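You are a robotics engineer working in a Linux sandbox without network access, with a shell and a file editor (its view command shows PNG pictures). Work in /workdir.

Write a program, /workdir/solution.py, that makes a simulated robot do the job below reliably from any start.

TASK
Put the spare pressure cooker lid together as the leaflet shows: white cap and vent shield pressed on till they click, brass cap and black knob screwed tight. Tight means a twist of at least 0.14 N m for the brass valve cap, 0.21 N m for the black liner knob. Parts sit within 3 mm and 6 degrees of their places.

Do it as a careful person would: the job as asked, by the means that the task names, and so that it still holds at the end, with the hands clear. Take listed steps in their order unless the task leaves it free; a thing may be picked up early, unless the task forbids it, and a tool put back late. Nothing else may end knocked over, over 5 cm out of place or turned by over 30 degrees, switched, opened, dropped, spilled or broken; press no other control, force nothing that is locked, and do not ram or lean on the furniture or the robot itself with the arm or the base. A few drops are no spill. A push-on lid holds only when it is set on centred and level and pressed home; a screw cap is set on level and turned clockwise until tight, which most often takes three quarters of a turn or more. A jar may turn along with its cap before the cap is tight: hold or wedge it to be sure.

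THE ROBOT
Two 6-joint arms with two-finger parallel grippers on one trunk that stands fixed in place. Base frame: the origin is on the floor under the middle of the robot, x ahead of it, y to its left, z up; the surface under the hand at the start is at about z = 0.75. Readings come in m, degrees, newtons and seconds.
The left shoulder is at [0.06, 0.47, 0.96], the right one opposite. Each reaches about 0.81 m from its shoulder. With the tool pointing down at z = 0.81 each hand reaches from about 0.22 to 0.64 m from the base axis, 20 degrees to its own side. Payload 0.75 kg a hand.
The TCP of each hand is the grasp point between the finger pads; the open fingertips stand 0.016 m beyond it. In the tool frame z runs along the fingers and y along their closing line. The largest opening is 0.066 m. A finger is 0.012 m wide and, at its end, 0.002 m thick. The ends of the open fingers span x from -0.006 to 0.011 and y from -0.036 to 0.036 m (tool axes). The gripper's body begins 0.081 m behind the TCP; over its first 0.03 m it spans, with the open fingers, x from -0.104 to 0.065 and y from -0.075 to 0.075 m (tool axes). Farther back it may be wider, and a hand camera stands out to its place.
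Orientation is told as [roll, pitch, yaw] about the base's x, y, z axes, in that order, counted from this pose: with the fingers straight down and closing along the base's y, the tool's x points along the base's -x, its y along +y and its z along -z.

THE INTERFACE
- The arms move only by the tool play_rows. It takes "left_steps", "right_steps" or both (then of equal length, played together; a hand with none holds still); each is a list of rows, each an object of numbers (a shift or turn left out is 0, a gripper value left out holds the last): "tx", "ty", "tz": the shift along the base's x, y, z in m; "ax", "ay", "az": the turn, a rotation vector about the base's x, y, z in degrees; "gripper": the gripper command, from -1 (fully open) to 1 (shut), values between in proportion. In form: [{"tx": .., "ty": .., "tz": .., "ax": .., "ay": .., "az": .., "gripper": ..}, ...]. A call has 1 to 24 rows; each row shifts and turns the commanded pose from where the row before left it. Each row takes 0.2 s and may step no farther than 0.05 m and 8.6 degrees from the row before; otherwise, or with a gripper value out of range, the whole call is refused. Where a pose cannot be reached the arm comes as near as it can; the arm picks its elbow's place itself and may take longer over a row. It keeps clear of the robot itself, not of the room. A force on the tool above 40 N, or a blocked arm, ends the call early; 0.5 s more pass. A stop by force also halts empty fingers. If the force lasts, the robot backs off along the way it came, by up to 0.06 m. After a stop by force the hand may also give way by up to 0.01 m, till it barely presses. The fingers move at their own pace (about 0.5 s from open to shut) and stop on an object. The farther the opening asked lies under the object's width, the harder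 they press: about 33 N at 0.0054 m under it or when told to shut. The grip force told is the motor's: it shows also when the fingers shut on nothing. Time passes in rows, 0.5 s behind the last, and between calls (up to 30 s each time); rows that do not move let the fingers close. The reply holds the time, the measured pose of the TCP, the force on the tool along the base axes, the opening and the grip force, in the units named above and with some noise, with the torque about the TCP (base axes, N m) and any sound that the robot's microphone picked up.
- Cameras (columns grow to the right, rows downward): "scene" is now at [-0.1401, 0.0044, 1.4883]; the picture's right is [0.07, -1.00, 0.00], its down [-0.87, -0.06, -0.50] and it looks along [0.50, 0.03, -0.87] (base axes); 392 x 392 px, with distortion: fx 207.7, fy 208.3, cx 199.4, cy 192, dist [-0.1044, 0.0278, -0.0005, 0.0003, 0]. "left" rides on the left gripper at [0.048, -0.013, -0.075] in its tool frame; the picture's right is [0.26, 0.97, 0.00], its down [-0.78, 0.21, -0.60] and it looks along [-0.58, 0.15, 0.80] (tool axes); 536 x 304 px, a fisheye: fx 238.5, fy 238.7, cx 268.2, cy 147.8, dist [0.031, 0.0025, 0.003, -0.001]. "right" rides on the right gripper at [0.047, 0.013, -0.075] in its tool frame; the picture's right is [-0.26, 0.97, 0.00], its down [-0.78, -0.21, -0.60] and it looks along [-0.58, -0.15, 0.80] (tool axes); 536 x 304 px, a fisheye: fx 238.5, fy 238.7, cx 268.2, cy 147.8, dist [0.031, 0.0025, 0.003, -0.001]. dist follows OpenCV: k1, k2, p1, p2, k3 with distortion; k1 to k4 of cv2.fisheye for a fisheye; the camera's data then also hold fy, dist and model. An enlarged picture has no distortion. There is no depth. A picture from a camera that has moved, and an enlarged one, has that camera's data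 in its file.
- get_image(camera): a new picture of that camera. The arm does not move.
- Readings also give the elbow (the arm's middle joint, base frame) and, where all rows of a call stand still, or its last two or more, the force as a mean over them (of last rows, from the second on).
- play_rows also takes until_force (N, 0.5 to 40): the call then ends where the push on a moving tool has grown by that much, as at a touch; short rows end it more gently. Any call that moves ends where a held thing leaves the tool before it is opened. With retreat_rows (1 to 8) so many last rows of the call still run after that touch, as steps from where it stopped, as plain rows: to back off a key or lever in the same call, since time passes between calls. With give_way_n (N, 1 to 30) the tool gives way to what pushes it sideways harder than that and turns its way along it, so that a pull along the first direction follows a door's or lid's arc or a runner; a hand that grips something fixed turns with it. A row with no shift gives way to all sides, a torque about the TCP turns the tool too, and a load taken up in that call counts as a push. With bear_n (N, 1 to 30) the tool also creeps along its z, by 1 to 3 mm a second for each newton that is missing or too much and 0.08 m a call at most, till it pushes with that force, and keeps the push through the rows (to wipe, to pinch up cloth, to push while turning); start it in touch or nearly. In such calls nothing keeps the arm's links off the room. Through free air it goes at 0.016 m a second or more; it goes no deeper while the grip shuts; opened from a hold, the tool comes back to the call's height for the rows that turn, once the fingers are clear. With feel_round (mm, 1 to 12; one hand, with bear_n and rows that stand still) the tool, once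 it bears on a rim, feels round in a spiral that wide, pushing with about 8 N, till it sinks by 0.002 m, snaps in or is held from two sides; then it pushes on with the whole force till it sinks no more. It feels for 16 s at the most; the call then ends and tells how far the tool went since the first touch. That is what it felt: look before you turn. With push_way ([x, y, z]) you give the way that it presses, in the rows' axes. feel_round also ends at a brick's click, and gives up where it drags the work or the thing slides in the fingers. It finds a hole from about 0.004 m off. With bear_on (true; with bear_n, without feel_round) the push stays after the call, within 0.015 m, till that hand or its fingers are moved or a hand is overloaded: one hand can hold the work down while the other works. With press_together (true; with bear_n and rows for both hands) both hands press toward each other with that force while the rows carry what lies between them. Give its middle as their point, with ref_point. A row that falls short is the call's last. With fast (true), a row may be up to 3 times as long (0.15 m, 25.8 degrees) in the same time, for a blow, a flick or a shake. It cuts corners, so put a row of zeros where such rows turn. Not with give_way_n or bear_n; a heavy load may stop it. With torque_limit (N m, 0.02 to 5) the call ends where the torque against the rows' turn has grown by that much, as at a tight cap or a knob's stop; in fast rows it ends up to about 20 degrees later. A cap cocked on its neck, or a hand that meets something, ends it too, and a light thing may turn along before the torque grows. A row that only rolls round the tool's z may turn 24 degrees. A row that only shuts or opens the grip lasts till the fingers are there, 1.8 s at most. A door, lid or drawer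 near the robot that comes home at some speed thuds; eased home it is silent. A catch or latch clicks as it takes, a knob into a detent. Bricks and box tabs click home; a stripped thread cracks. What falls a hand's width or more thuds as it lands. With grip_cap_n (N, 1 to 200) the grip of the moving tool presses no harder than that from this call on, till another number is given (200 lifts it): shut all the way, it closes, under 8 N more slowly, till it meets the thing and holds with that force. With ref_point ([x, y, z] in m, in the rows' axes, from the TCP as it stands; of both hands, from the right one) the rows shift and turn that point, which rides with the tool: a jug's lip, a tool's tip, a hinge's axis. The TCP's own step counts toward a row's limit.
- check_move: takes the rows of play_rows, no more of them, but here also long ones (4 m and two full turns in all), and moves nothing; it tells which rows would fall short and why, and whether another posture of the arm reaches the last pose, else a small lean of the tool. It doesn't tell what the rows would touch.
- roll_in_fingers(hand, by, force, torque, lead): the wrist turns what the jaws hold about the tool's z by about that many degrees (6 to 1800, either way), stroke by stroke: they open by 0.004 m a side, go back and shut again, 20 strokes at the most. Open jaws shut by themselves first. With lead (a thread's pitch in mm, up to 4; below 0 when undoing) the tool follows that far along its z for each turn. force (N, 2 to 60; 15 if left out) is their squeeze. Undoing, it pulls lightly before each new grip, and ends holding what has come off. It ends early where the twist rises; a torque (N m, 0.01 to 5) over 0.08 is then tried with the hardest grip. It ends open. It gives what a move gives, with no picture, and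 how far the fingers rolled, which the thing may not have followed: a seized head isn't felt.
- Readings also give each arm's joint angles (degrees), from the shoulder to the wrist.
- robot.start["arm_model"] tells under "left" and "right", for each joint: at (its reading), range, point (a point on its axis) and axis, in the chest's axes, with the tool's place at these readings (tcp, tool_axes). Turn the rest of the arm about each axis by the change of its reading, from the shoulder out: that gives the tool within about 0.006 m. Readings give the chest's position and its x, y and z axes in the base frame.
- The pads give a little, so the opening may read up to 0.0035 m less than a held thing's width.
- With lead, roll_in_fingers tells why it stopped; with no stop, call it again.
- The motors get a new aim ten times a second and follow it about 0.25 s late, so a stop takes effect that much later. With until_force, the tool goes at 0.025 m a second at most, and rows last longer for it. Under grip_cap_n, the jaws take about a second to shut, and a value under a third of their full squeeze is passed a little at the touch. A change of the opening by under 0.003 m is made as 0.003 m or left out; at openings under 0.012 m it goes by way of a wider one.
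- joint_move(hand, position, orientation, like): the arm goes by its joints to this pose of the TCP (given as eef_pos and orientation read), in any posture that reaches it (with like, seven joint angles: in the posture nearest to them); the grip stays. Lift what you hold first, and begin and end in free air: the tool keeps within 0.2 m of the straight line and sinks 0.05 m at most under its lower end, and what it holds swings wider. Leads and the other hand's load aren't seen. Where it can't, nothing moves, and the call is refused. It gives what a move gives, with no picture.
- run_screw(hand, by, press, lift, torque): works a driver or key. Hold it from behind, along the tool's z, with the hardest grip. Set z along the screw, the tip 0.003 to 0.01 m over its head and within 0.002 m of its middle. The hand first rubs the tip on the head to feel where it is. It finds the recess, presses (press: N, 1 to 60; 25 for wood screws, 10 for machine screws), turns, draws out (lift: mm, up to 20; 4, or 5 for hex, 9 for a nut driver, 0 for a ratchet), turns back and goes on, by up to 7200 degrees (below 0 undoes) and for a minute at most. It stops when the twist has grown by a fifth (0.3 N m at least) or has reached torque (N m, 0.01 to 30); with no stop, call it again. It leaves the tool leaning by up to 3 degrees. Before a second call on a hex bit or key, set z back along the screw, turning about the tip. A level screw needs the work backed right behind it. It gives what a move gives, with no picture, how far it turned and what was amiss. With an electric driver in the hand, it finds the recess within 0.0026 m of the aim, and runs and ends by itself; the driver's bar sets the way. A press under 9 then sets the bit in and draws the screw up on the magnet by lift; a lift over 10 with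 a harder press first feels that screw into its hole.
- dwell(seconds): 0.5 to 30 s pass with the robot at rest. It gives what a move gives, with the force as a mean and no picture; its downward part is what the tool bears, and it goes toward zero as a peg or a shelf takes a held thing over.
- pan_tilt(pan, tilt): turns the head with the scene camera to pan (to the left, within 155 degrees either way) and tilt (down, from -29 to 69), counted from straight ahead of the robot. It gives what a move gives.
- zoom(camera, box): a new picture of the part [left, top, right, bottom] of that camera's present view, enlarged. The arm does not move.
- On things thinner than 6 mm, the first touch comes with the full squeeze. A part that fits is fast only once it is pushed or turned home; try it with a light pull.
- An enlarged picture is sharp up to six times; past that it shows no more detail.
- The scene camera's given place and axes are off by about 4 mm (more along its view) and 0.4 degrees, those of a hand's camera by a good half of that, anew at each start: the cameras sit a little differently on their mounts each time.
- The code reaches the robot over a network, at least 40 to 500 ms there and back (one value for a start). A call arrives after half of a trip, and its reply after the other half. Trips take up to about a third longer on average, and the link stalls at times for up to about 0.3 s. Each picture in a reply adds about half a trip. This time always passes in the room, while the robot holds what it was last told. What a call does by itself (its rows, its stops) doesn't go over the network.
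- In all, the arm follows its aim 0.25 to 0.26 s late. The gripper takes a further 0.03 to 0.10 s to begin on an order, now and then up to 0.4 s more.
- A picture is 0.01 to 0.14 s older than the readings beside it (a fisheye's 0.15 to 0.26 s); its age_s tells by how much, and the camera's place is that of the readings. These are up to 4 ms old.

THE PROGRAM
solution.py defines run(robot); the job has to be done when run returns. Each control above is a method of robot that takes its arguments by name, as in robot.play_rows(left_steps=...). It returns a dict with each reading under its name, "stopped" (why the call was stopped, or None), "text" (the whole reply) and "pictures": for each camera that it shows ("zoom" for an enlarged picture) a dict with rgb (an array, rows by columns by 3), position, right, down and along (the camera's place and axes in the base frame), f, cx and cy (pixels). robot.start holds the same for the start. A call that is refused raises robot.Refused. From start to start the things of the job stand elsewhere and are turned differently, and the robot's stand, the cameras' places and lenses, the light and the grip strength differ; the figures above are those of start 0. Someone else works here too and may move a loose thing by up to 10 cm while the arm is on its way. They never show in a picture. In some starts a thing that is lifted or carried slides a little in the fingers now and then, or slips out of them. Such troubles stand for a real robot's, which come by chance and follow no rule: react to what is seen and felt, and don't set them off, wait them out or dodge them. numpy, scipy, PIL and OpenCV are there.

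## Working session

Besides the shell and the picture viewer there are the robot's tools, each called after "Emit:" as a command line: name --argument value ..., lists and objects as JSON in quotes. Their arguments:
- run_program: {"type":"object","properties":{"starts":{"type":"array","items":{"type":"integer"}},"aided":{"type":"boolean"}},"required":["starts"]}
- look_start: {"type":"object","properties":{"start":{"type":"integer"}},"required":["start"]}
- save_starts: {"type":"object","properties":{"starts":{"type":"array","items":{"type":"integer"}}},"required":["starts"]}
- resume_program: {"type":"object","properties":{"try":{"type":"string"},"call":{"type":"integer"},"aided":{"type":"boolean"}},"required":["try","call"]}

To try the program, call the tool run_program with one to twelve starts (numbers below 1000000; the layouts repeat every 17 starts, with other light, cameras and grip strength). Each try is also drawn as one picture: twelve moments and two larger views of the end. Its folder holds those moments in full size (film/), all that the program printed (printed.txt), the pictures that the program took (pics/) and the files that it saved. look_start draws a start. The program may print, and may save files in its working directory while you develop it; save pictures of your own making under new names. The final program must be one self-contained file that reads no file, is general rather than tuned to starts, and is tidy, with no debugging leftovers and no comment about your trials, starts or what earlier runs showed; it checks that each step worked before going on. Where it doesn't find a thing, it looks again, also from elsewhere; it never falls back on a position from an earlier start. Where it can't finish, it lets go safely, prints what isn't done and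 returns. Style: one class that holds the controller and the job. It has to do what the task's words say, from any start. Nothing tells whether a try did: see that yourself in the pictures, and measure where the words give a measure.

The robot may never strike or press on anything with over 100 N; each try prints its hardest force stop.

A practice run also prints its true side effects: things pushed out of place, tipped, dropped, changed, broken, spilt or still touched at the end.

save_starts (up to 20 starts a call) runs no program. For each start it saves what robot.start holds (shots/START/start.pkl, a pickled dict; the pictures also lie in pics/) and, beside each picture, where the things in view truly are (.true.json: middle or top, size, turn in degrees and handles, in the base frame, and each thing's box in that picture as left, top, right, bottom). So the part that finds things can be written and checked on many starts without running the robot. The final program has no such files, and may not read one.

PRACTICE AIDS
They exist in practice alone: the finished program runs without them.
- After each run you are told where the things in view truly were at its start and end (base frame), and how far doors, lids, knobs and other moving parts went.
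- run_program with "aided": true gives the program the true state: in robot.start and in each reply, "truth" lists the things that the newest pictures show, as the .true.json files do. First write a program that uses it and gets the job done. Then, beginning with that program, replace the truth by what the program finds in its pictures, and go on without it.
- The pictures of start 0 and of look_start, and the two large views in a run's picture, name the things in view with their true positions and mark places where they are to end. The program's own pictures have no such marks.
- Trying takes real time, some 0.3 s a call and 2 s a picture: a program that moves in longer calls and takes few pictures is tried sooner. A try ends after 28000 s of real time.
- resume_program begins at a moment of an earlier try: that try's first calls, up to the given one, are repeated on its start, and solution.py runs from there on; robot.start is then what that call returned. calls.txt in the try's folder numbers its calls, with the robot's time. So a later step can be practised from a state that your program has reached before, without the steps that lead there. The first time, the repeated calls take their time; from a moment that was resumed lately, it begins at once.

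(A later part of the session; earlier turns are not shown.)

View /workdir/tmp/m.jpg

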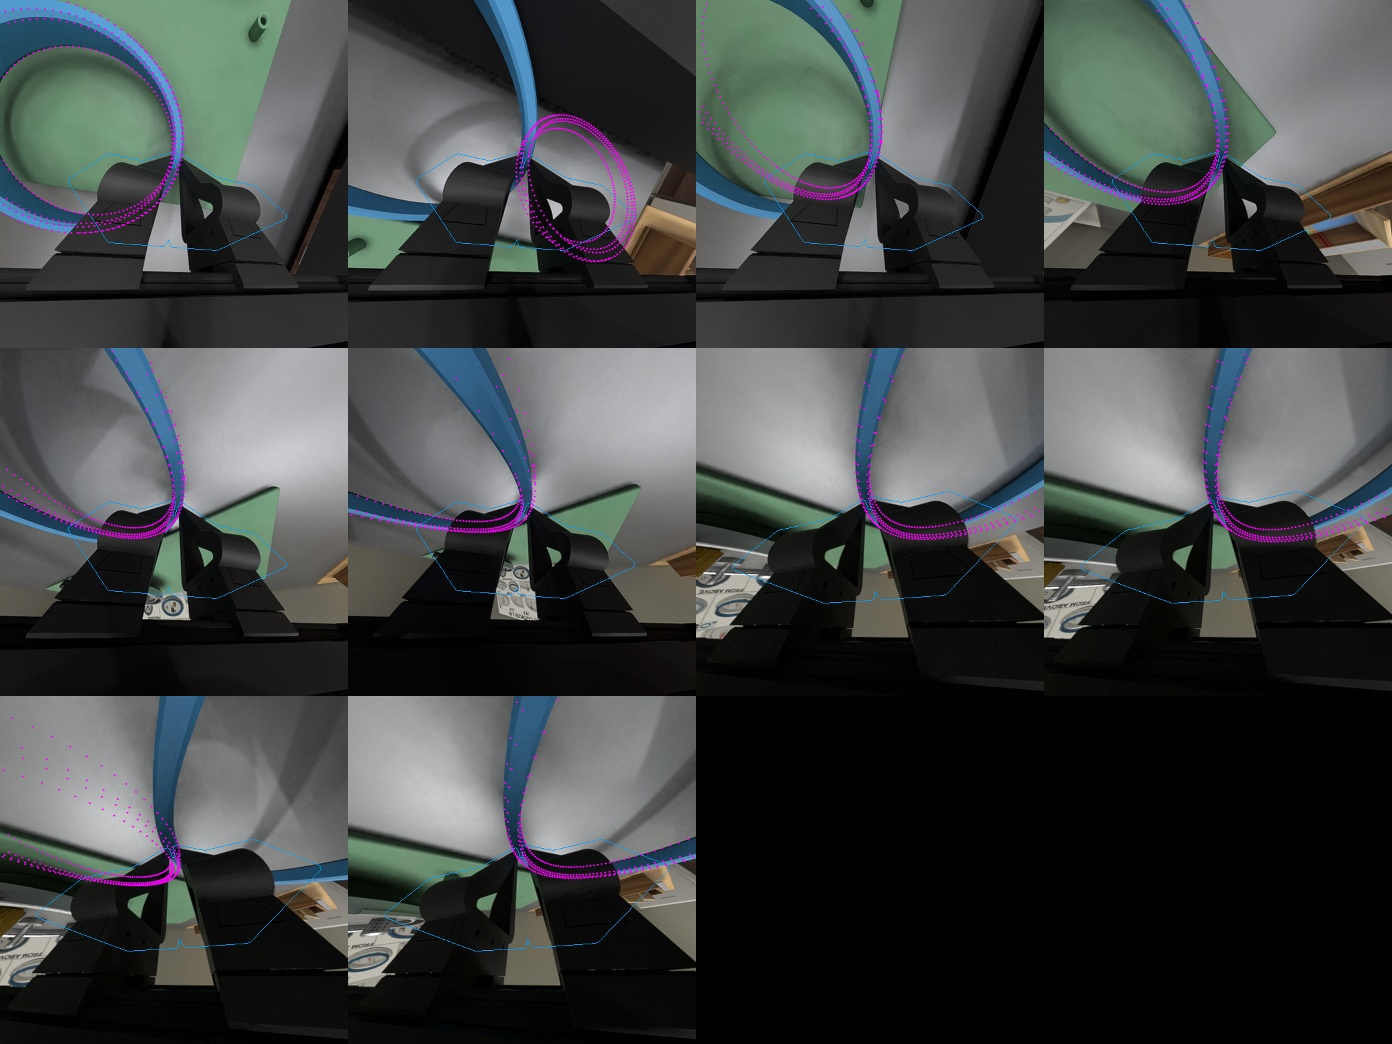

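```bash
cd /workdir && ls && wc -l src/*.py && cat build.sh && cat src/0_head.py src/a_geo.py
```

```text
__pycache__
build.sh
dev
exp
lg.sh
log.txt
mont.py
pics
runs
shots
solution.py
src
src_bak1
src_bak2
src_bak3
start0
tmp
   10 src/0_head.py
  107 src/a_geo.py
  253 src/b_vis.py
  251 src/c_world.py
   87 src/c_zplan.py
  348 src/d_arm.py
  226 src/e_find.py
  234 src/f_handle.py
  219 src/g_job.py
    4 src/z_run.py
 1739 total
#!/bin/bash
# usage: build.sh [extra files]; no arguments gives the final program
cd /workdir
if [ $# -eq 0 ]; then cat src/0_head.py src/[a-y]_*.py src/z_run.py | grep -v '^ *self.dbg = ' > solution.py
else cat src/0_head.py src/[a-y]_*.py "$@" > solution.py; fi
python3 -m py_compile solution.py
"""Assemble the spare pressure cooker lid in the order of its leaflet."""
from types import SimpleNamespace

import cv2
import numpy as np
from numpy.linalg import inv, norm
from scipy.ndimage import maximum_filter1d
from scipy.optimize import least_squares
from scipy.spatial.transform import Rotation

# Lengths are in millimetres and angles in radians; poses are 4 x 4 matrices in the base frame.

DEG = np.pi / 180
UP = np.array([0.0, 0.0, 1.0])
HANDS = ('left', 'right')

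SHOULDER = {'left': np.array([60.0, 470.0, 960.0]), 'right': np.array([60.0, -470.0, 960.0])}
UPPER_ARM = np.array([59.55, 0.0, 300.0])
FOREARM, WRIST_TO_TCP = 300.0, 199.7
FINGERS_DOWN = np.diag([-1.0, 1.0, -1.0])


def turn(axis, angle):
    """Rotation about x, y or z (0, 1, 2); takes an array of angles too."""
    angle = np.asarray(angle, float)
    i, j = (axis + 1) % 3, (axis + 2) % 3
    R = np.zeros(angle.shape + (3, 3))
    R[..., axis, axis] = 1
    R[..., i, i] = R[..., j, j] = np.cos(angle)
    R[..., j, i], R[..., i, j] = np.sin(angle), -np.sin(angle)
    return R


def pose(R=np.eye(3), p=(0, 0, 0)):
    R, p = np.asarray(R, float), np.asarray(p, float)
    T = np.zeros(np.broadcast_shapes(R.shape[:-2], p.shape[:-1]) + (4, 4))
    T[..., :3, :3], T[..., :3, 3], T[..., 3, 3] = R, p, 1
    return T


def shift(x=0.0, y=0.0, z=0.0):
    return pose(p=(x, y, z))


def apply(T, points):
    return np.asarray(points, float) @ np.swapaxes(T[..., :3, :3], -1, -2) + \
        (T[..., None, :3, 3] if T.ndim > 2 and np.ndim(points) > 1 else T[..., :3, 3])


def unit(v):
    return v / (norm(v, axis=-1, keepdims=True) + 1e-12)


def wrap(angle):
    return (angle + np.pi) % (2 * np.pi) - np.pi


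def moved(T, step, pivot=(0, 0, 0)):
    """T shifted by step[:3] and turned by the vector step[3:] about a point given in its own frame."""
    R = Rotation.from_rotvec(step[3:]).as_matrix() @ T[:3, :3]
    return pose(R, apply(T, pivot) + step[:3] - R @ pivot)


def difference(T, T0, pivot=(0, 0, 0)):
    """The step with which moved() takes T0 to T."""
    return np.r_[apply(T, pivot) - apply(T0, pivot), Rotation.from_matrix(T[:3, :3] @ T0[:3, :3].T).as_rotvec()]


def swing(a, b):
    """The shortest rotation from direction a to direction b."""
    axis = np.cross(a, b)
    return Rotation.from_rotvec(unit(axis) * np.arctan2(norm(axis), np.dot(a, b))).as_matrix()


def lean(T):
    """Angle between the z axis of a pose and the vertical."""
    return np.arccos(np.clip(T[..., 2, 2], -1, 1))


def tool_axes(heading, tilt):
    """Fingers pointing down and by tilt toward heading, with the camera on the low side."""
    return turn(2, heading) @ turn(1, -np.asarray(tilt)) @ FINGERS_DOWN


def forward(hand, q):
    """Tool pose for six joint angles, with the joints' axes and points on them."""
    waist = turn(2, q[0])
    upper = waist @ turn(1, q[1])
    fore = upper @ turn(1, q[2] - np.pi / 2)
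    rolled = fore @ turn(0, q[3])
    bent = rolled @ turn(1, q[4])
    elbow = SHOULDER[hand] + upper @ UPPER_ARM
    wrist = elbow + fore[:, 0] * FOREARM
    T = pose(bent @ turn(0, q[5]) @ turn(1, -np.pi / 2) @ FINGERS_DOWN, wrist + bent[:, 0] * WRIST_TO_TCP)
    axes = np.array([UP, waist[:, 1], waist[:, 1], fore[:, 0], rolled[:, 1], bent[:, 0]])
    return T, axes, np.array([SHOULDER[hand], SHOULDER[hand], elbow, wrist, wrist, wrist])


def jacobian(hand, q, point=(0, 0, 0)):
    """Shift of a point of the tool, and the tool's turn, for a unit turn of each joint."""
    T, axes, origins = forward(hand, q)
    return np.c_[np.cross(axes, apply(T, point) - origins), axes].T


def joints(hand, T):
    """Joint angles (elbow up, wrist bent down) for tool poses; a pose too far off gives a stretched arm."""
    wrist = T[..., :3, 3] - WRIST_TO_TCP * T[..., :3, 2] - SHOULDER[hand]
    upper, span = norm(UPPER_ARM), norm(wrist, axis=-1)
    rise = np.arcsin(wrist[..., 2] / span)
    at_shoulder = np.arccos(np.clip((upper ** 2 + span ** 2 - FOREARM ** 2) / (2 * upper * span), -1, 1))
    at_wrist = np.arccos(np.clip((FOREARM ** 2 + span ** 2 - upper ** 2) / (2 * FOREARM * span), -1, 1))
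    waist = np.arctan2(wrist[..., 1], wrist[..., 0])
    shoulder = np.arctan2(UPPER_ARM[2], UPPER_ARM[0]) - rise - at_shoulder
    fore = turn(2, waist) @ turn(1, at_wrist - rise)
    M = np.swapaxes(fore, -1, -2) @ T[..., :3, :3] @ FINGERS_DOWN @ turn(1, np.pi / 2)
    return np.stack([waist, shoulder, np.pi / 2 - shoulder + at_wrist - rise, np.arctan2(M[..., 1, 0], -M[..., 2, 0]),
                     np.arccos(np.clip(M[..., 0, 0], -1, 1)), np.arctan2(M[..., 0, 1], M[..., 0, 2])], -1)
```

```bash
cd /workdir && cat src/b_vis.py src/c_world.py
```

```text
# Things are modelled as solids of revolution and found by laying their outlines on the edges in a picture.

# At a corner of a profile there shows its circle, the wall that follows it, or the circle where it is the silhouette.
RIM, WALL, BROW = 1, 2, 4
CELL = 0.2


def body(profile, at=(0, 0, 0)):
    """A solid of revolution; the profile runs anticlockwise as rows of radius, height and what shows."""
    profile = np.array(profile, float)
    low = profile[:, 1].min()
    corners = (profile[:, :2] - (0, low)) / CELL + 1
    filled = np.zeros(corners.max(0).astype(int)[::-1] + 3, np.uint8)
    cv2.fillPoly(filled, [np.round(corners * 16).astype(np.int32)], 1, shift=4)
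    filled[:, 0] = filled[:, 1]
    return SimpleNamespace(profile=profile, at=np.array(at, float), low=low,
                           filled=cv2.erode(filled, np.ones((3, 3), np.uint8)) > 0)


def set_at(shape, at):
    return [SimpleNamespace(**{**vars(b), 'at': b.at + at}) for b in shape]


def surface(shape, spacing):
    """Points spread over the bodies, or without a spacing only on the circles at their corners."""
    circles = []
    for b in shape:
        for start, end in zip(b.profile[:, :2], np.roll(b.profile[:, :2], -1, 0)):
            for r, z in np.linspace(start, end, int(norm(end - start) / spacing) + 1 if spacing else 1, endpoint=False):
                a = np.linspace(0, 2 * np.pi, int(2 * np.pi * r / (spacing or min(r / 4 + 0.1, 12))) + 1, endpoint=False)
                circles.append(b.at + np.c_[r * np.cos(a), r * np.sin(a), np.full_like(a, z)])
    return np.vstack(circles)


def outline(shape, eye, spacing):
    """Points and tangents of the edges of a list of bodies that are seen from an eye."""
    points, tangents = [], []
    for b in shape:
        e = eye - b.at
        for k, (r, z, shows) in enumerate(b.profile):
            if int(shows) & (RIM | BROW):
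                a = np.linspace(0, 2 * np.pi, int(np.clip(2 * np.pi * r / spacing, 12, 110)), endpoint=False)
                if int(shows) & BROW:
                    facing = [dz * (e[0] * np.cos(a) + e[1] * np.sin(a) - r) - dr * (e[2] - z)
                              for dr, dz in np.diff(b.profile[k - 1:k + 2, :2], axis=0)]
                    a = a[facing[0] * facing[1] < 0]
                points.append(b.at + np.c_[r * np.cos(a), r * np.sin(a), np.full_like(a, z)])
                tangents.append(np.c_[-np.sin(a), np.cos(a), 0 * a])
            if int(shows) & WALL:
                dr, dz = b.profile[k + 1, :2] - (r, z)
                graze = (dz * r - dr * (z - e[2])) / (dz * np.hypot(e[0], e[1]) + 1e-12)
                count = max(int(np.hypot(dr, dz) / spacing), 1)
                for side in (1, -1) if abs(graze) < 1 else ():
                    a = np.arctan2(e[1], e[0]) + side * np.arccos(graze)
                    out = np.array([np.cos(a), np.sin(a), 0])
                    along = dr * out + dz * UP
                    points.append(b.at + r * out + z * UP + (np.arange(count)[:, None] + 0.5) / count * along)
                    tangents.append(np.tile(unit(along), (count, 1)))
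    points, tangents = np.vstack(points), np.vstack(tangents)
    seen = ~covered(shape, points, eye)
    return points[seen], tangents[seen]


def covered(shape, points, eye):
    """Which points have one of the bodies between them and the eye."""
    ray = points[:, None] + unit(eye - points)[:, None] * (0.8 * np.arange(1, 41) ** 1.2)[:, None]
    hit = np.zeros(len(points), bool)
    for b in shape:
        rows, columns = b.filled.shape
        r = np.hypot(ray[..., 0] - b.at[0], ray[..., 1] - b.at[1]) / CELL + 1.5
        z = (ray[..., 2] - b.at[2] - b.low) / CELL + 1.5
        hit |= b.filled[np.clip(z.astype(int), 0, rows - 1), np.minimum(r.astype(int), columns - 1)].any(1)
    return hit


def camera_pose(picture):
    U, _, V = np.linalg.svd(np.array([picture['right'], picture['down'], picture['along']], float))
    return pose((U @ V).T, 1000 * np.asarray(picture['position']))


def make_view(rgb, f, centre, T):
    """An undistorted picture with its camera and its colour gradients."""
    smooth = cv2.GaussianBlur(np.sqrt(rgb.astype(np.float32) + 8) * 22, (0, 0), 0.8)
    return SimpleNamespace(rgb=rgb, f=f, centre=np.asarray(centre, float), T=T, smooth=smooth, maps=None,
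                           gx=cv2.Sobel(smooth, -1, 1, 0, scale=1 / 8), gy=cv2.Sobel(smooth, -1, 0, 1, scale=1 / 8),
                           hidden=np.zeros(rgb.shape[:2], np.uint8))


def shrunk(view, factor):
    if factor > 0.9:
        return view
    size = int(round(len(view.rgb) * factor))
    factor = size / len(view.rgb)
    small = make_view(cv2.resize(view.rgb, (size, size), interpolation=cv2.INTER_AREA), view.f * factor,
                      (view.centre + 0.5) * factor - 0.5, view.T)
    small.hidden = cv2.resize(view.hidden, (size, size), interpolation=cv2.INTER_NEAREST)
    return small


def project(view, points):
    local = apply(inv(view.T), points)
    return view.centre + view.f * local[..., :2] / np.maximum(local[..., 2:], 1)


def sight(view, pixels):
    """Directions in which pixels look."""
    xy = (np.asarray(pixels, float) - view.centre) / view.f
    return unit(np.concatenate([xy, np.ones_like(xy[..., :1])], -1) @ view.T[:3, :3].T)


def on_level(view, pixels, z):
    way = sight(view, pixels)
    return view.T[:3, 3] + way * (z - view.T[2, 3]) / np.minimum(way[..., 2:], -1e-3)


def scale(view, point):
    """Pixels to the millimetre at a point."""
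    return view.f / max(apply(inv(view.T), point)[2], 1)


def in_picture(view, pixels, margin=3):
    return ((pixels > margin) & (pixels < len(view.rgb) - 1 - margin)).all(-1)


def shown(view, pixels):
    ok = in_picture(view, pixels)
    ok[ok] = view.hidden[pixels[ok, 1].astype(int), pixels[ok, 0].astype(int)] == 0
    return ok


def sample(image, pixels):
    pixels = pixels.astype(np.float32)
    return cv2.remap(image, pixels[..., 0], pixels[..., 1], cv2.INTER_CUBIC, borderMode=cv2.BORDER_REPLICATE)


def hide(view, points, margin=2):
    """Mark the convex hull of points as not to be looked at."""
    hull = cv2.convexHull(np.clip(project(view, points), -9000, 9000).round().astype(np.int32))
    cv2.fillConvexPoly(view.hidden, hull, 1)
    cv2.polylines(view.hidden, [hull], True, 1, 2 * margin + 1)
    view.maps = None


def hide_skin(view, points):
    """Mask what a thing covers, given points on it that are under a millimetre apart; its holes stay open."""
    pixels = project(view, points)
    ok = in_picture(view, pixels, 0)
    if ok.any():
        dots, size = np.zeros_like(view.hidden), int(0.5 * view.f / apply(inv(view.T), points[ok])[:, 2].min()) + 2
        dots[tuple(pixels[ok].round().astype(int).T[::-1])] = 1
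        view.hidden |= cv2.dilate(dots, cv2.getStructuringElement(cv2.MORPH_ELLIPSE, (2 * size + 1,) * 2))
        view.maps = None


def traced(view, shape, T, spacing):
    """The outline of a shape (bodies, or fixed points and tangents) at a pose: points, pixels and normals."""
    if isinstance(shape, list):
        shape = outline(shape, apply(inv(T), view.T[:3, 3]), spacing)
    points = apply(T, shape[0])
    pixels = project(view, points)
    along = unit(project(view, points + 0.05 * shape[1] @ T[:3, :3].T) - pixels)
    return points, pixels, np.c_[-along[:, 1], along[:, 0]]


def strength(across, along):
    edge = np.maximum(across - 1.4 * along, 0)
    return edge / (edge + 5)


def nearest_edges(view, pixels, normals, window):
    """Offset along its normal from each pixel to the most fitting edge within a window, and its strength."""
    offsets = np.arange(-window - 0.5, window + 0.6, 0.5)
    line = pixels[:, None] + normals[:, None] * offsets[:, None]
    gx, gy = sample(view.gx, line), sample(view.gy, line)
    nx, ny = normals[:, 0, None, None], normals[:, 1, None, None]
    across = norm(gx * nx + gy * ny, axis=2)
    peak = (across[:, 1:-1] >= across[:, :-2]) & (across[:, 1:-1] > across[:, 2:])
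    good = peak * strength(across, norm(gx * ny - gy * nx, axis=2))[:, 1:-1]
    k, i = (good * np.exp(-(offsets[1:-1] / window) ** 2)).argmax(1), np.arange(len(pixels))
    before, at, after = across[i, k], across[i, k + 1], across[i, k + 2]
    between = 0.25 * (before - after) / np.minimum(before - 2 * at + after, -1e-6)
    return offsets[k + 1] + np.clip(between, -0.5, 0.5), good[i, k]


def align(views, shape, T, spread, pivot=(0, 0, 0), prior=None, windows=(6, 4, 2.5, 2)):
    """Fit the pose of a shape to edges; spread tells how far the six parts of its step from prior may go."""
    prior = T if prior is None else prior
    stiffness = np.diag(np.asarray(spread, float) ** -2.0)
    result = SimpleNamespace(T=T, score=0.0, seen=0.0, information=np.zeros((6, 6)))
    for window in windows:
        found, total = [], 0
        for view in views:
            centre = apply(T, pivot)
            points, pixels, normals = traced(view, shape, T, 4 / scale(view, centre))
            ok = shown(view, pixels)
            total += len(ok)
            if ok.sum() > 5:
                points, pixels, normals = points[ok], pixels[ok], normals[ok]
                G = np.stack([((project(view, points + 0.01 * e) - pixels) * normals).sum(1) * 100
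                              for e in np.eye(3)], 1)
                found.append((np.c_[G, np.cross(points - centre, G)], *nearest_edges(view, pixels, normals, window)))
        if not found:
            return result
        J, offset, good = (np.concatenate(part) for part in zip(*found))
        off_prior, step = difference(T, prior, pivot), np.zeros(6)
        for _ in range(6):
            weight = 0.5 * good / (1 + ((offset - J @ step) / (0.3 * window)) ** 2) ** 2
            information = J.T @ (J * weight[:, None])
            step = np.linalg.solve(information + stiffness, J.T @ (weight * offset) - stiffness @ off_prior)
        T = moved(T, step, pivot)
    support = good * np.exp(-((offset - J @ step) / 1.2) ** 2)
    return SimpleNamespace(T=T, score=support.mean(), seen=len(good) / total, information=information)


def edge_maps(view):
    """For eight directions, how much more edge there is at a pixel than round it."""
    if view.maps is None:
        view.maps = []
        for c, s in zip(np.cos(np.arange(8) * np.pi / 8), np.sin(np.arange(8) * np.pi / 8)):
            edge = strength(norm(view.gx * c + view.gy * s, axis=2), 0.85 * norm(view.gx * s - view.gy * c, axis=2))
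            edge = edge.astype(np.float32) * (view.hidden == 0)
            view.maps.append(cv2.GaussianBlur(edge, (0, 0), 1.2) - 0.7 * cv2.GaussianBlur(edge, (0, 0), 5))
    return view.maps


def slide(view, shape, T, pivot, radius):
    """Slide an outline over the picture by up to radius pixels: its best fit and where the pivot then shows."""
    centre = apply(T, pivot)
    _, pixels, normals = traced(view, shape, T, 2.5 / scale(view, centre))
    directions = np.round(np.arctan2(normals[:, 1], normals[:, 0]) / (np.pi / 8)).astype(int) % 8
    maps, size = edge_maps(view), 2 * radius + 1
    votes = np.zeros((size, size), np.float32)
    for (u, v), k in zip(np.round(pixels).astype(int) - radius, directions):
        patch = maps[k][max(v, 0):max(v + size, 0), max(u, 0):max(u + size, 0)]
        votes[max(-v, 0):max(-v, 0) + patch.shape[0], max(-u, 0):max(-u, 0) + patch.shape[1]] += patch
    v, u = np.unravel_index(votes.argmax(), votes.shape)
    return votes.max() / len(pixels), project(view, centre) + (u - radius, v - radius)


def slid_level(view, shape, T, pivot, radius):
    """The score and the pose of slide() for a thing that keeps its height."""
    score, pixel = slide(view, shape, T, pivot, radius)
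    centre = apply(T, pivot)
    return score, pose(p=on_level(view, pixel, centre[2]) - centre) @ T


def slid_round(view, shape, T, pivot, radius):
    """The score and the pose of slide() for a camera that may be turned."""
    score, pixel = slide(view, shape, T, pivot, radius)
    eye = view.T[:3, 3]
    return score, pose(swing(unit(apply(T, pivot) - eye), sight(view, pixel)), eye) @ pose(p=-eye) @ T


# The gripper, in its tool frame; a finger's y is counted outward from its pad.

FULL_OPENING = 65.9
PAD = np.array([2.8, 0.0, 12.0])
FINGER_TIP = np.array([[7.8, 0, 16], [7.8, 1.6, 16], [-2.2, 0, 16], [-2.2, 1.6, 16]])
FINGER_ROOT = np.array([[17.2, 4.3, -32], [17.2, 23.3, -32], [-18.3, 4.3, -32], [-18.3, 23.3, -32]])
FINGER_CARRIER = np.array([[x, y, z] for x in (-20, 27) for y in (-2, 30) for z in (-45, -60)], float)
GRIPPER_BODY = np.array([[x, y, -81] for x in np.linspace(-104, 65, 13) for y in np.linspace(-75, 75, 11)])


def both_fingers(points, opening):
    return [(points + (0, opening / 2, 0)) * (1, side, 1) for side in (1, -1)]


def finger_edges(opening):
    """Points and tangents along the edges that outline the fingertips for the hand's camera."""
    share = np.linspace(0.12, 0.88, 14)[:, None]
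    lines = [(FINGER_TIP[0], FINGER_TIP[2] - FINGER_TIP[0])]
    lines += [(FINGER_TIP[k], 0.3 * (FINGER_ROOT[k] - FINGER_TIP[k])) for k in (1, 2)]
    points = np.vstack([start + share * way for start, way in lines])
    tangents = np.vstack([unit(way) + 0 * share for _, way in lines])
    return np.vstack(both_fingers(points, opening)), np.vstack(both_fingers(tangents, 0))


def finger_cloud(opening, shares):
    """Points on cuts through both fingers, at shares of the way from tip to root."""
    cuts = [FINGER_TIP + share * (FINGER_ROOT - FINGER_TIP) for share in shares]
    points = np.vstack([np.linspace(cut[k], cut[k + 2], 4) for cut in cuts for k in (0, 1)])
    return np.vstack(both_fingers(points, opening))


def fingertips(opening):
    return finger_cloud(opening, (0, 0.1, 0.2, 0.32, 0.45))


def behind_fingertips(opening):
    return np.vstack([finger_cloud(opening, (0.6, 0.8, 1)), *both_fingers(FINGER_CARRIER, opening), GRIPPER_BODY])


# The things of the job. The lid's frame lies in the middle of its floor, a part's in the middle of its underside.

TABLE, BOARD_TOP, LID_FLOOR = 750.0, 762.0, 796.0
BOARD_HALF = np.array([170.0, 420.0, 0.0])
BOARD_CORNERS = BOARD_HALF * [(1, 1, 0), (-1, 1, 0), (-1, -1, 0), (1, -1, 0)]
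BOARD_SOCKETS = [body([(0, 0, 0), (9.5, 0, 0), (9.5, 12, 0), (0, 12, 0)], (-123, y, 0)) for y in (-165, 165)]
VALVE_SEAT, FLOAT_SEAT, VENT_PIPE = np.array([[-52, 0, 0], [30, -46, 0], [32, 44, 0]], float)
LID_BULK = [body([(0, -8, 0), (107, -8, 0), (107, 0, 0), (0, 0, 0)]),
            body([(112, -8, 0), (117, -8, 0), (117, 13, 0), (112, 13, 0)])]
LID_FITTINGS = [
    body([(0, 0, 0), (12, 0, WALL), (12, 10, RIM), (3.95, 10, WALL), (3.95, 36.3, BROW), (3.15, 37.1, RIM), (0, 37.1, 0)]),
    body([(5.25, 0, 0), (9, 0, WALL), (9, 14, RIM), (6.25, 14, RIM), (5.25, 13, 0)], VALVE_SEAT),
    body([(4.1, 0, 0), (9, 0, WALL), (9, 14, RIM), (5.1, 14, RIM), (4.1, 13, 0)], FLOAT_SEAT),
    body([(1.75, 0, 0), (8.5, 0, WALL), (8.5, 14, BROW), (7.05, 16, RIM), (1.75, 16, RIM)], VENT_PIPE)]
LID_WALLS = [body([(89.3, 0, 0), (92.25, 0, 0), (92.25, 8.5, RIM), (89.3, 8.5, RIM)]),
             body([(107.4, -5, 0), (112, -5, 0), (112, 13, RIM), (107.4, 13, RIM)])]


def thing(name, colour, shape, holes=(), **more):
    """A thing with the points of its hull and of its skin; T is where it was last seen."""
    hull, skin = surface(shape, None), surface(shape, 0.8)
    for r, at in holes:
        skin = skin[norm((skin - at)[:, :2], axis=1) > r - 0.1]
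    return SimpleNamespace(name=name, colour=colour, shape=shape, hull=hull, skin=skin, T=None,
                           radius=hull[:, 0].max(), height=hull[:, 2].max(), middle=UP * hull[:, 2].max() / 2, **more)


LID = thing('lid', 'grey', LID_FITTINGS + LID_WALLS)
LID_SKIN = surface(LID.shape + LID_BULK, 0.8)


def part(name, colour, profile, place, entry, grip, width, holes=(), clear=0.0, rest=0.0, fixing=None, pitch=0.0, torque=0.0):
    """A part goes to a place in the lid's frame and is gripped at a point of its own, where it has a width.

    Over its place, it is clear of everything at one height, enters its seat at the next, and is set down at the last.
    """
    shape = [body(profile)] + [body([(r, 0, 0), (r + 0.3, 0, 0), (r + 0.3, 3, 0), (r, 3, RIM)], at) for r, at in holes]
    return thing(name, colour, shape, holes, place=np.array(place, float), clear=max(clear, entry), entry=entry, rest=rest,
                 grip=np.array(grip, float), width=width, keyed=bool(holes), large=profile[1][0] > 50, fixing=fixing,
                 pitch=pitch, torque=torque, turned=0.0, fastened=False, fitted=False, leads=[], failed_grasps=[])


def leaflet_parts():
    return [
        part('red float', 'red',
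             [(0, 0, 0), (4, 0, WALL | BROW), (4, 10.2, 0), (6.2, 10.2, WALL | BROW), (6.2, 22.4, BROW), (5.1, 24, RIM),
              (0, 24, 0)],
             FLOAT_SEAT + 3.3 * UP, 10.7, (0, 0, 18.5), 12.4),
        part('white cap', 'grey',
             [(7.6, 0, RIM), (10.25, 0, RIM | WALL), (10.25, 13, RIM), (8, 15, RIM), (0, 15, 0), (0, 11, 0), (6.5, 11, 0),
              (6.5, 1, RIM)],
             FLOAT_SEAT + 19.5 * UP, 8, (0, 0, 7.8), 20.5, rest=1.5, fixing='press'),
        part('plunger', 'brass',
             [(0, 0, 0), (3.6, 0, RIM), (5, 1.7, WALL | BROW), (5, 25, RIM), (4.05, 26, RIM), (0, 26, 0)],
             VALVE_SEAT + 2 * UP, 12, (0, 0, 21.5), 10),
        part('brass cap', 'brass',
             [(10, 0, RIM), (13.5, 0, RIM | WALL), (13.5, 27, RIM), (7, 28.5, BROW), (0, 29, 0), (0, 24, 0), (9.4, 24, 0),
              (9.4, 1, 0)],
             VALVE_SEAT + 6 * UP, 8, (0, 0, 17), 27, clear=22, rest=4.5, fixing='screw', pitch=1.5, torque=0.14),
        part('vent shield', 'grey',
             [(10, 0, RIM), (13, 0, RIM | WALL), (13, 22, RIM), (10, 25, RIM), (0, 25, 0), (0, 16, 0), (9, 16, 0), (9, 1, RIM)],
             VENT_PIPE + 2.5 * UP, 13.5, (0, 0, 14), 26, rest=1.5, fixing='press'),
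        part('sealing ring', 'blue',
             [(93.9, 0, RIM), (104.2, 0, RIM | WALL), (104.2, 17.5, RIM), (102.2, 20, RIM), (95, 20, RIM), (93.9, 16.1, RIM)],
             (0, 0, 2), 11, (0, 99, 15), 10.3, rest=3),
        part('liner plate', 'grey',
             [(4.2, 0, 0), (84.6, 0, 0), (84.6, 3, RIM), (13.1, 3, WALL), (13.1, 18, RIM), (4.2, 18, RIM)],
             (0, 0, 10), 27, (0, 0, 11.5), 26.2, holes=[(14.8, VALVE_SEAT), (11.8, FLOAT_SEAT), (14.3, VENT_PIPE)]),
        part('black knob', 'black',
             [(4.9, 0, RIM), (16, 0, RIM | WALL), (16, 17, RIM), (12, 21, RIM), (0, 21, 0), (0, 15, 0), (4.3, 15, 0),
              (4.3, 1, 0)],
             (0, 0, 28), 9.6, (0, 0, 10.5), 32, rest=7, fixing='screw', pitch=1.25, torque=0.21)]


def board_edges():
    """Points and tangents along the board's top, and along the foot of its near side."""
    share = np.linspace(0.03, 0.97, 50)[:, None]
    lines = list(zip(BOARD_CORNERS, np.roll(BOARD_CORNERS, -1, 0) - BOARD_CORNERS))
    lines.append((lines[1][0] + (TABLE - BOARD_TOP) * UP, lines[1][1]))
    return np.vstack([start + share * way for start, way in lines]), np.vstack([unit(way) + 0 * share for _, way in lines])


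def laid(thing, R, where, level):
    """The pose of a thing that rests on a level with its middle over a point."""
    middle = np.r_[where[:2], level - ((thing.hull - thing.middle) @ R[2]).min()]
    return pose(R, middle - R @ thing.middle)


def attitudes(leans, headings):
    return [turn(2, heading) @ turn(1, angle * DEG) for angle in leans
            for heading in np.arange(headings if angle % 180 else 1) * 2 * np.pi / headings]


# Telling things apart

def colours(rgb):
    """Masks of the pixels of each colour."""
    r, g, b = np.moveaxis(rgb.astype(np.float32) + 4, -1, 0)
    masks = {'red': r > 2 * g, 'blue': (b > 1.45 * r) & (b > 1.05 * g), 'green': (g > 1.13 * r) & (g > 1.08 * b)}
    masks['brass'] = (b < 0.56 * g) & (r > 0.75 * g) & ~masks['red']
    masks['grey'] = masks['black'] = ~np.any(list(masks.values()), 0)
    return masks


def pixels_at(view, pixels):
    return view.rgb[tuple(pixels[shown(view, pixels)].astype(int).T[::-1])]


def tint(view, points):
    """The gains that make the colour at some points grey."""
    rgb = pixels_at(view, project(view, points)).astype(float) + 1
    return np.median(rgb.mean(1, keepdims=True) / rgb, axis=0) if len(rgb) else np.ones(3)


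def colour_match(view, thing, T):
    """From 0 to 1, how well the colour inside the outline of a thing, and round it, suits the thing."""
    inside = project(view, apply(T, thing.skin[::len(thing.skin) // 500 + 1]))
    around = inside.mean(0) + unit(inside - inside.mean(0)) * 0.65 * np.ptp(inside, axis=0).max()
    inside, around = pixels_at(view, inside), pixels_at(view, around)
    if min(len(inside), len(around)) < 20:
        return 0.0
    share = {colour: mask.mean() for colour, mask in colours(inside).items()}
    match = min(share[thing.colour] / 0.35, 1)
    if thing.colour in ('black', 'grey'):
        brightness = np.percentile(inside.mean(1), 80) / (np.median(around.mean(1)) + 1)
        match *= np.clip((1.4 - brightness) / 0.4 if thing.colour == 'black' else (brightness - 0.3) / 0.3, 0, 1)
        match *= np.clip(1.4 - 4 * (share['red'] + share['brass'] + share['blue']), 0, 1)
    return match


def rated(views, thing, T, spread, prior=None, windows=(5, 3, 2, 2)):
    """The fit of a thing, its score lowered where its colour is wrong or little of it shows."""
    fit = align(views, thing.shape, T, spread, thing.middle, prior, windows)
    fit.score *= colour_match(views[0], thing, fit.T) * min(fit.seen / 0.3, 1)
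    return fit


def search(view, thing, starts, reach, spread, keep=4):
    """Slide a thing from each start by up to reach millimetres and fit the likeliest; the best fit comes first."""
    size = scale(view, apply(starts[0], thing.middle))
    coarse = shrunk(view, (90 if thing.radius > 50 else 36) / norm([thing.radius, thing.height / 2]) / size)
    radius = int(reach * size * coarse.f / view.f) + 2
    slid = [slid_level(coarse, thing.shape, T, thing.middle, radius) for T in starts]
    slid = sorted(slid, key=lambda s: -s[0])[:3 * keep]
    slid = sorted(slid, key=lambda s: -s[0] * colour_match(coarse, thing, s[1]))[:keep]
    fits = [rated([coarse], thing, T, spread, windows=(4, 2.5, 2)) for _, T in slid]
    fine = shrunk(view, 5 / size)
    if fine.f > coarse.f:
        fits = [rated([fine], thing, fit.T, spread, T, (4, 2.5, 2)) for fit, (_, T) in zip(fits, slid)]
    return sorted(fits, key=lambda fit: -fit.score)


def spring_side(view, plunger, T):
    """Above zero where the fine dashes of the plunger's spring lie on the half that a pose takes for the upper one."""
    eye = apply(inv(T), view.T[:3, 3])
    a, z = np.meshgrid(np.arctan2(eye[1], eye[0]) + np.linspace(-0.9, 0.9, 60), np.arange(2.5, 23.55, 0.1))
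    pixels = project(view, apply(T, np.dstack([plunger.radius * np.cos(a), plunger.radius * np.sin(a), z])))
    wall = sample(view.smooth, pixels)
    fine = cv2.GaussianBlur(wall, (0, 0), 1.5) - cv2.GaussianBlur(wall, (0, 0), 1.5, sigmaY=6)
    fine = (norm(fine, axis=2) * shown(view, pixels)) ** 2
    return np.log((fine[z > 14].mean() + 0.01) / (fine[z < 11].mean() + 0.01))


def blobs(view, size):
    """Pixels round which edges run in all directions, as round a small thing, with their strength."""
    shows = (view.hidden == 0)[..., None]
    length = norm(np.dstack([view.gx, view.gy]), axis=2, keepdims=True)
    gx, gy = (g * shows * np.sqrt(length / (length + 6)) / (length + 1) for g in (view.gx, view.gy))
    xx, xy, yy = (cv2.GaussianBlur((a * b).sum(2), (0, 0), size) for a, b in ((gx, gx), (gx, gy), (gy, gy)))
    roundness = (xx + yy) / 2 - np.hypot((xx - yy) / 2, xy)
    peaks = (roundness == cv2.dilate(roundness, np.ones((int(2 * size),) * 2))) & (roundness > 0.08)
    return np.argwhere(peaks)[:, ::-1].astype(float), roundness[peaks]


# A map of heights, with a cell for each square millimetre

MAP_CORNER, MAP_SIZE = np.array([-100, -950]), (1200, 1900)


def cells(points):
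    index = np.clip((points[..., :2] - MAP_CORNER + 0.5).astype(int), 0, np.array(MAP_SIZE) - 1)
    return index[..., 0], index[..., 1]


def workstation(board):
    """Heights of the table and the board, the leaflet behind it, the tray beside it and the robot's own base."""
    grid = np.dstack([*np.indices(MAP_SIZE), np.zeros(MAP_SIZE)]) + np.r_[MAP_CORNER, 0]
    x, y, _ = np.moveaxis(apply(inv(board), grid), -1, 0)
    heights = np.where((np.abs(x) < BOARD_HALF[0]) & (np.abs(y) < BOARD_HALF[1]), BOARD_TOP, TABLE)
    heights = np.where((x > 182) & (np.abs(y) < 230), np.minimum(TABLE + 1.6 * (x - 182), 1010), heights)
    heights[(y > 545) | (grid[..., 0] < 155)] = 835
    return heaped(heights.astype(np.float32), apply(board, surface(BOARD_SOCKETS, 0.8)))


def heaped(heights, points):
    heights = heights.copy()
    np.maximum.at(heights, cells(points), points[:, 2].astype(np.float32))
    return heights


def widened(heights, margin):
    """Heights spread sideways by a margin, in the shape of an octagon."""
    heights = cv2.dilate(heights, np.ones((2 * int(0.42 * margin + 0.5) + 1,) * 2, np.uint8))
    return cv2.dilate(heights, cv2.getStructuringElement(cv2.MORPH_CROSS, (3, 3)), iterations=int(0.58 * margin + 0.5))


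def headroom(heights, T, points):
    """How far the lowest of some points stays above the map, for each pose."""
    points = apply(T, points)
    return (points[..., 2] - heights[cells(points)]).min(-1)
```

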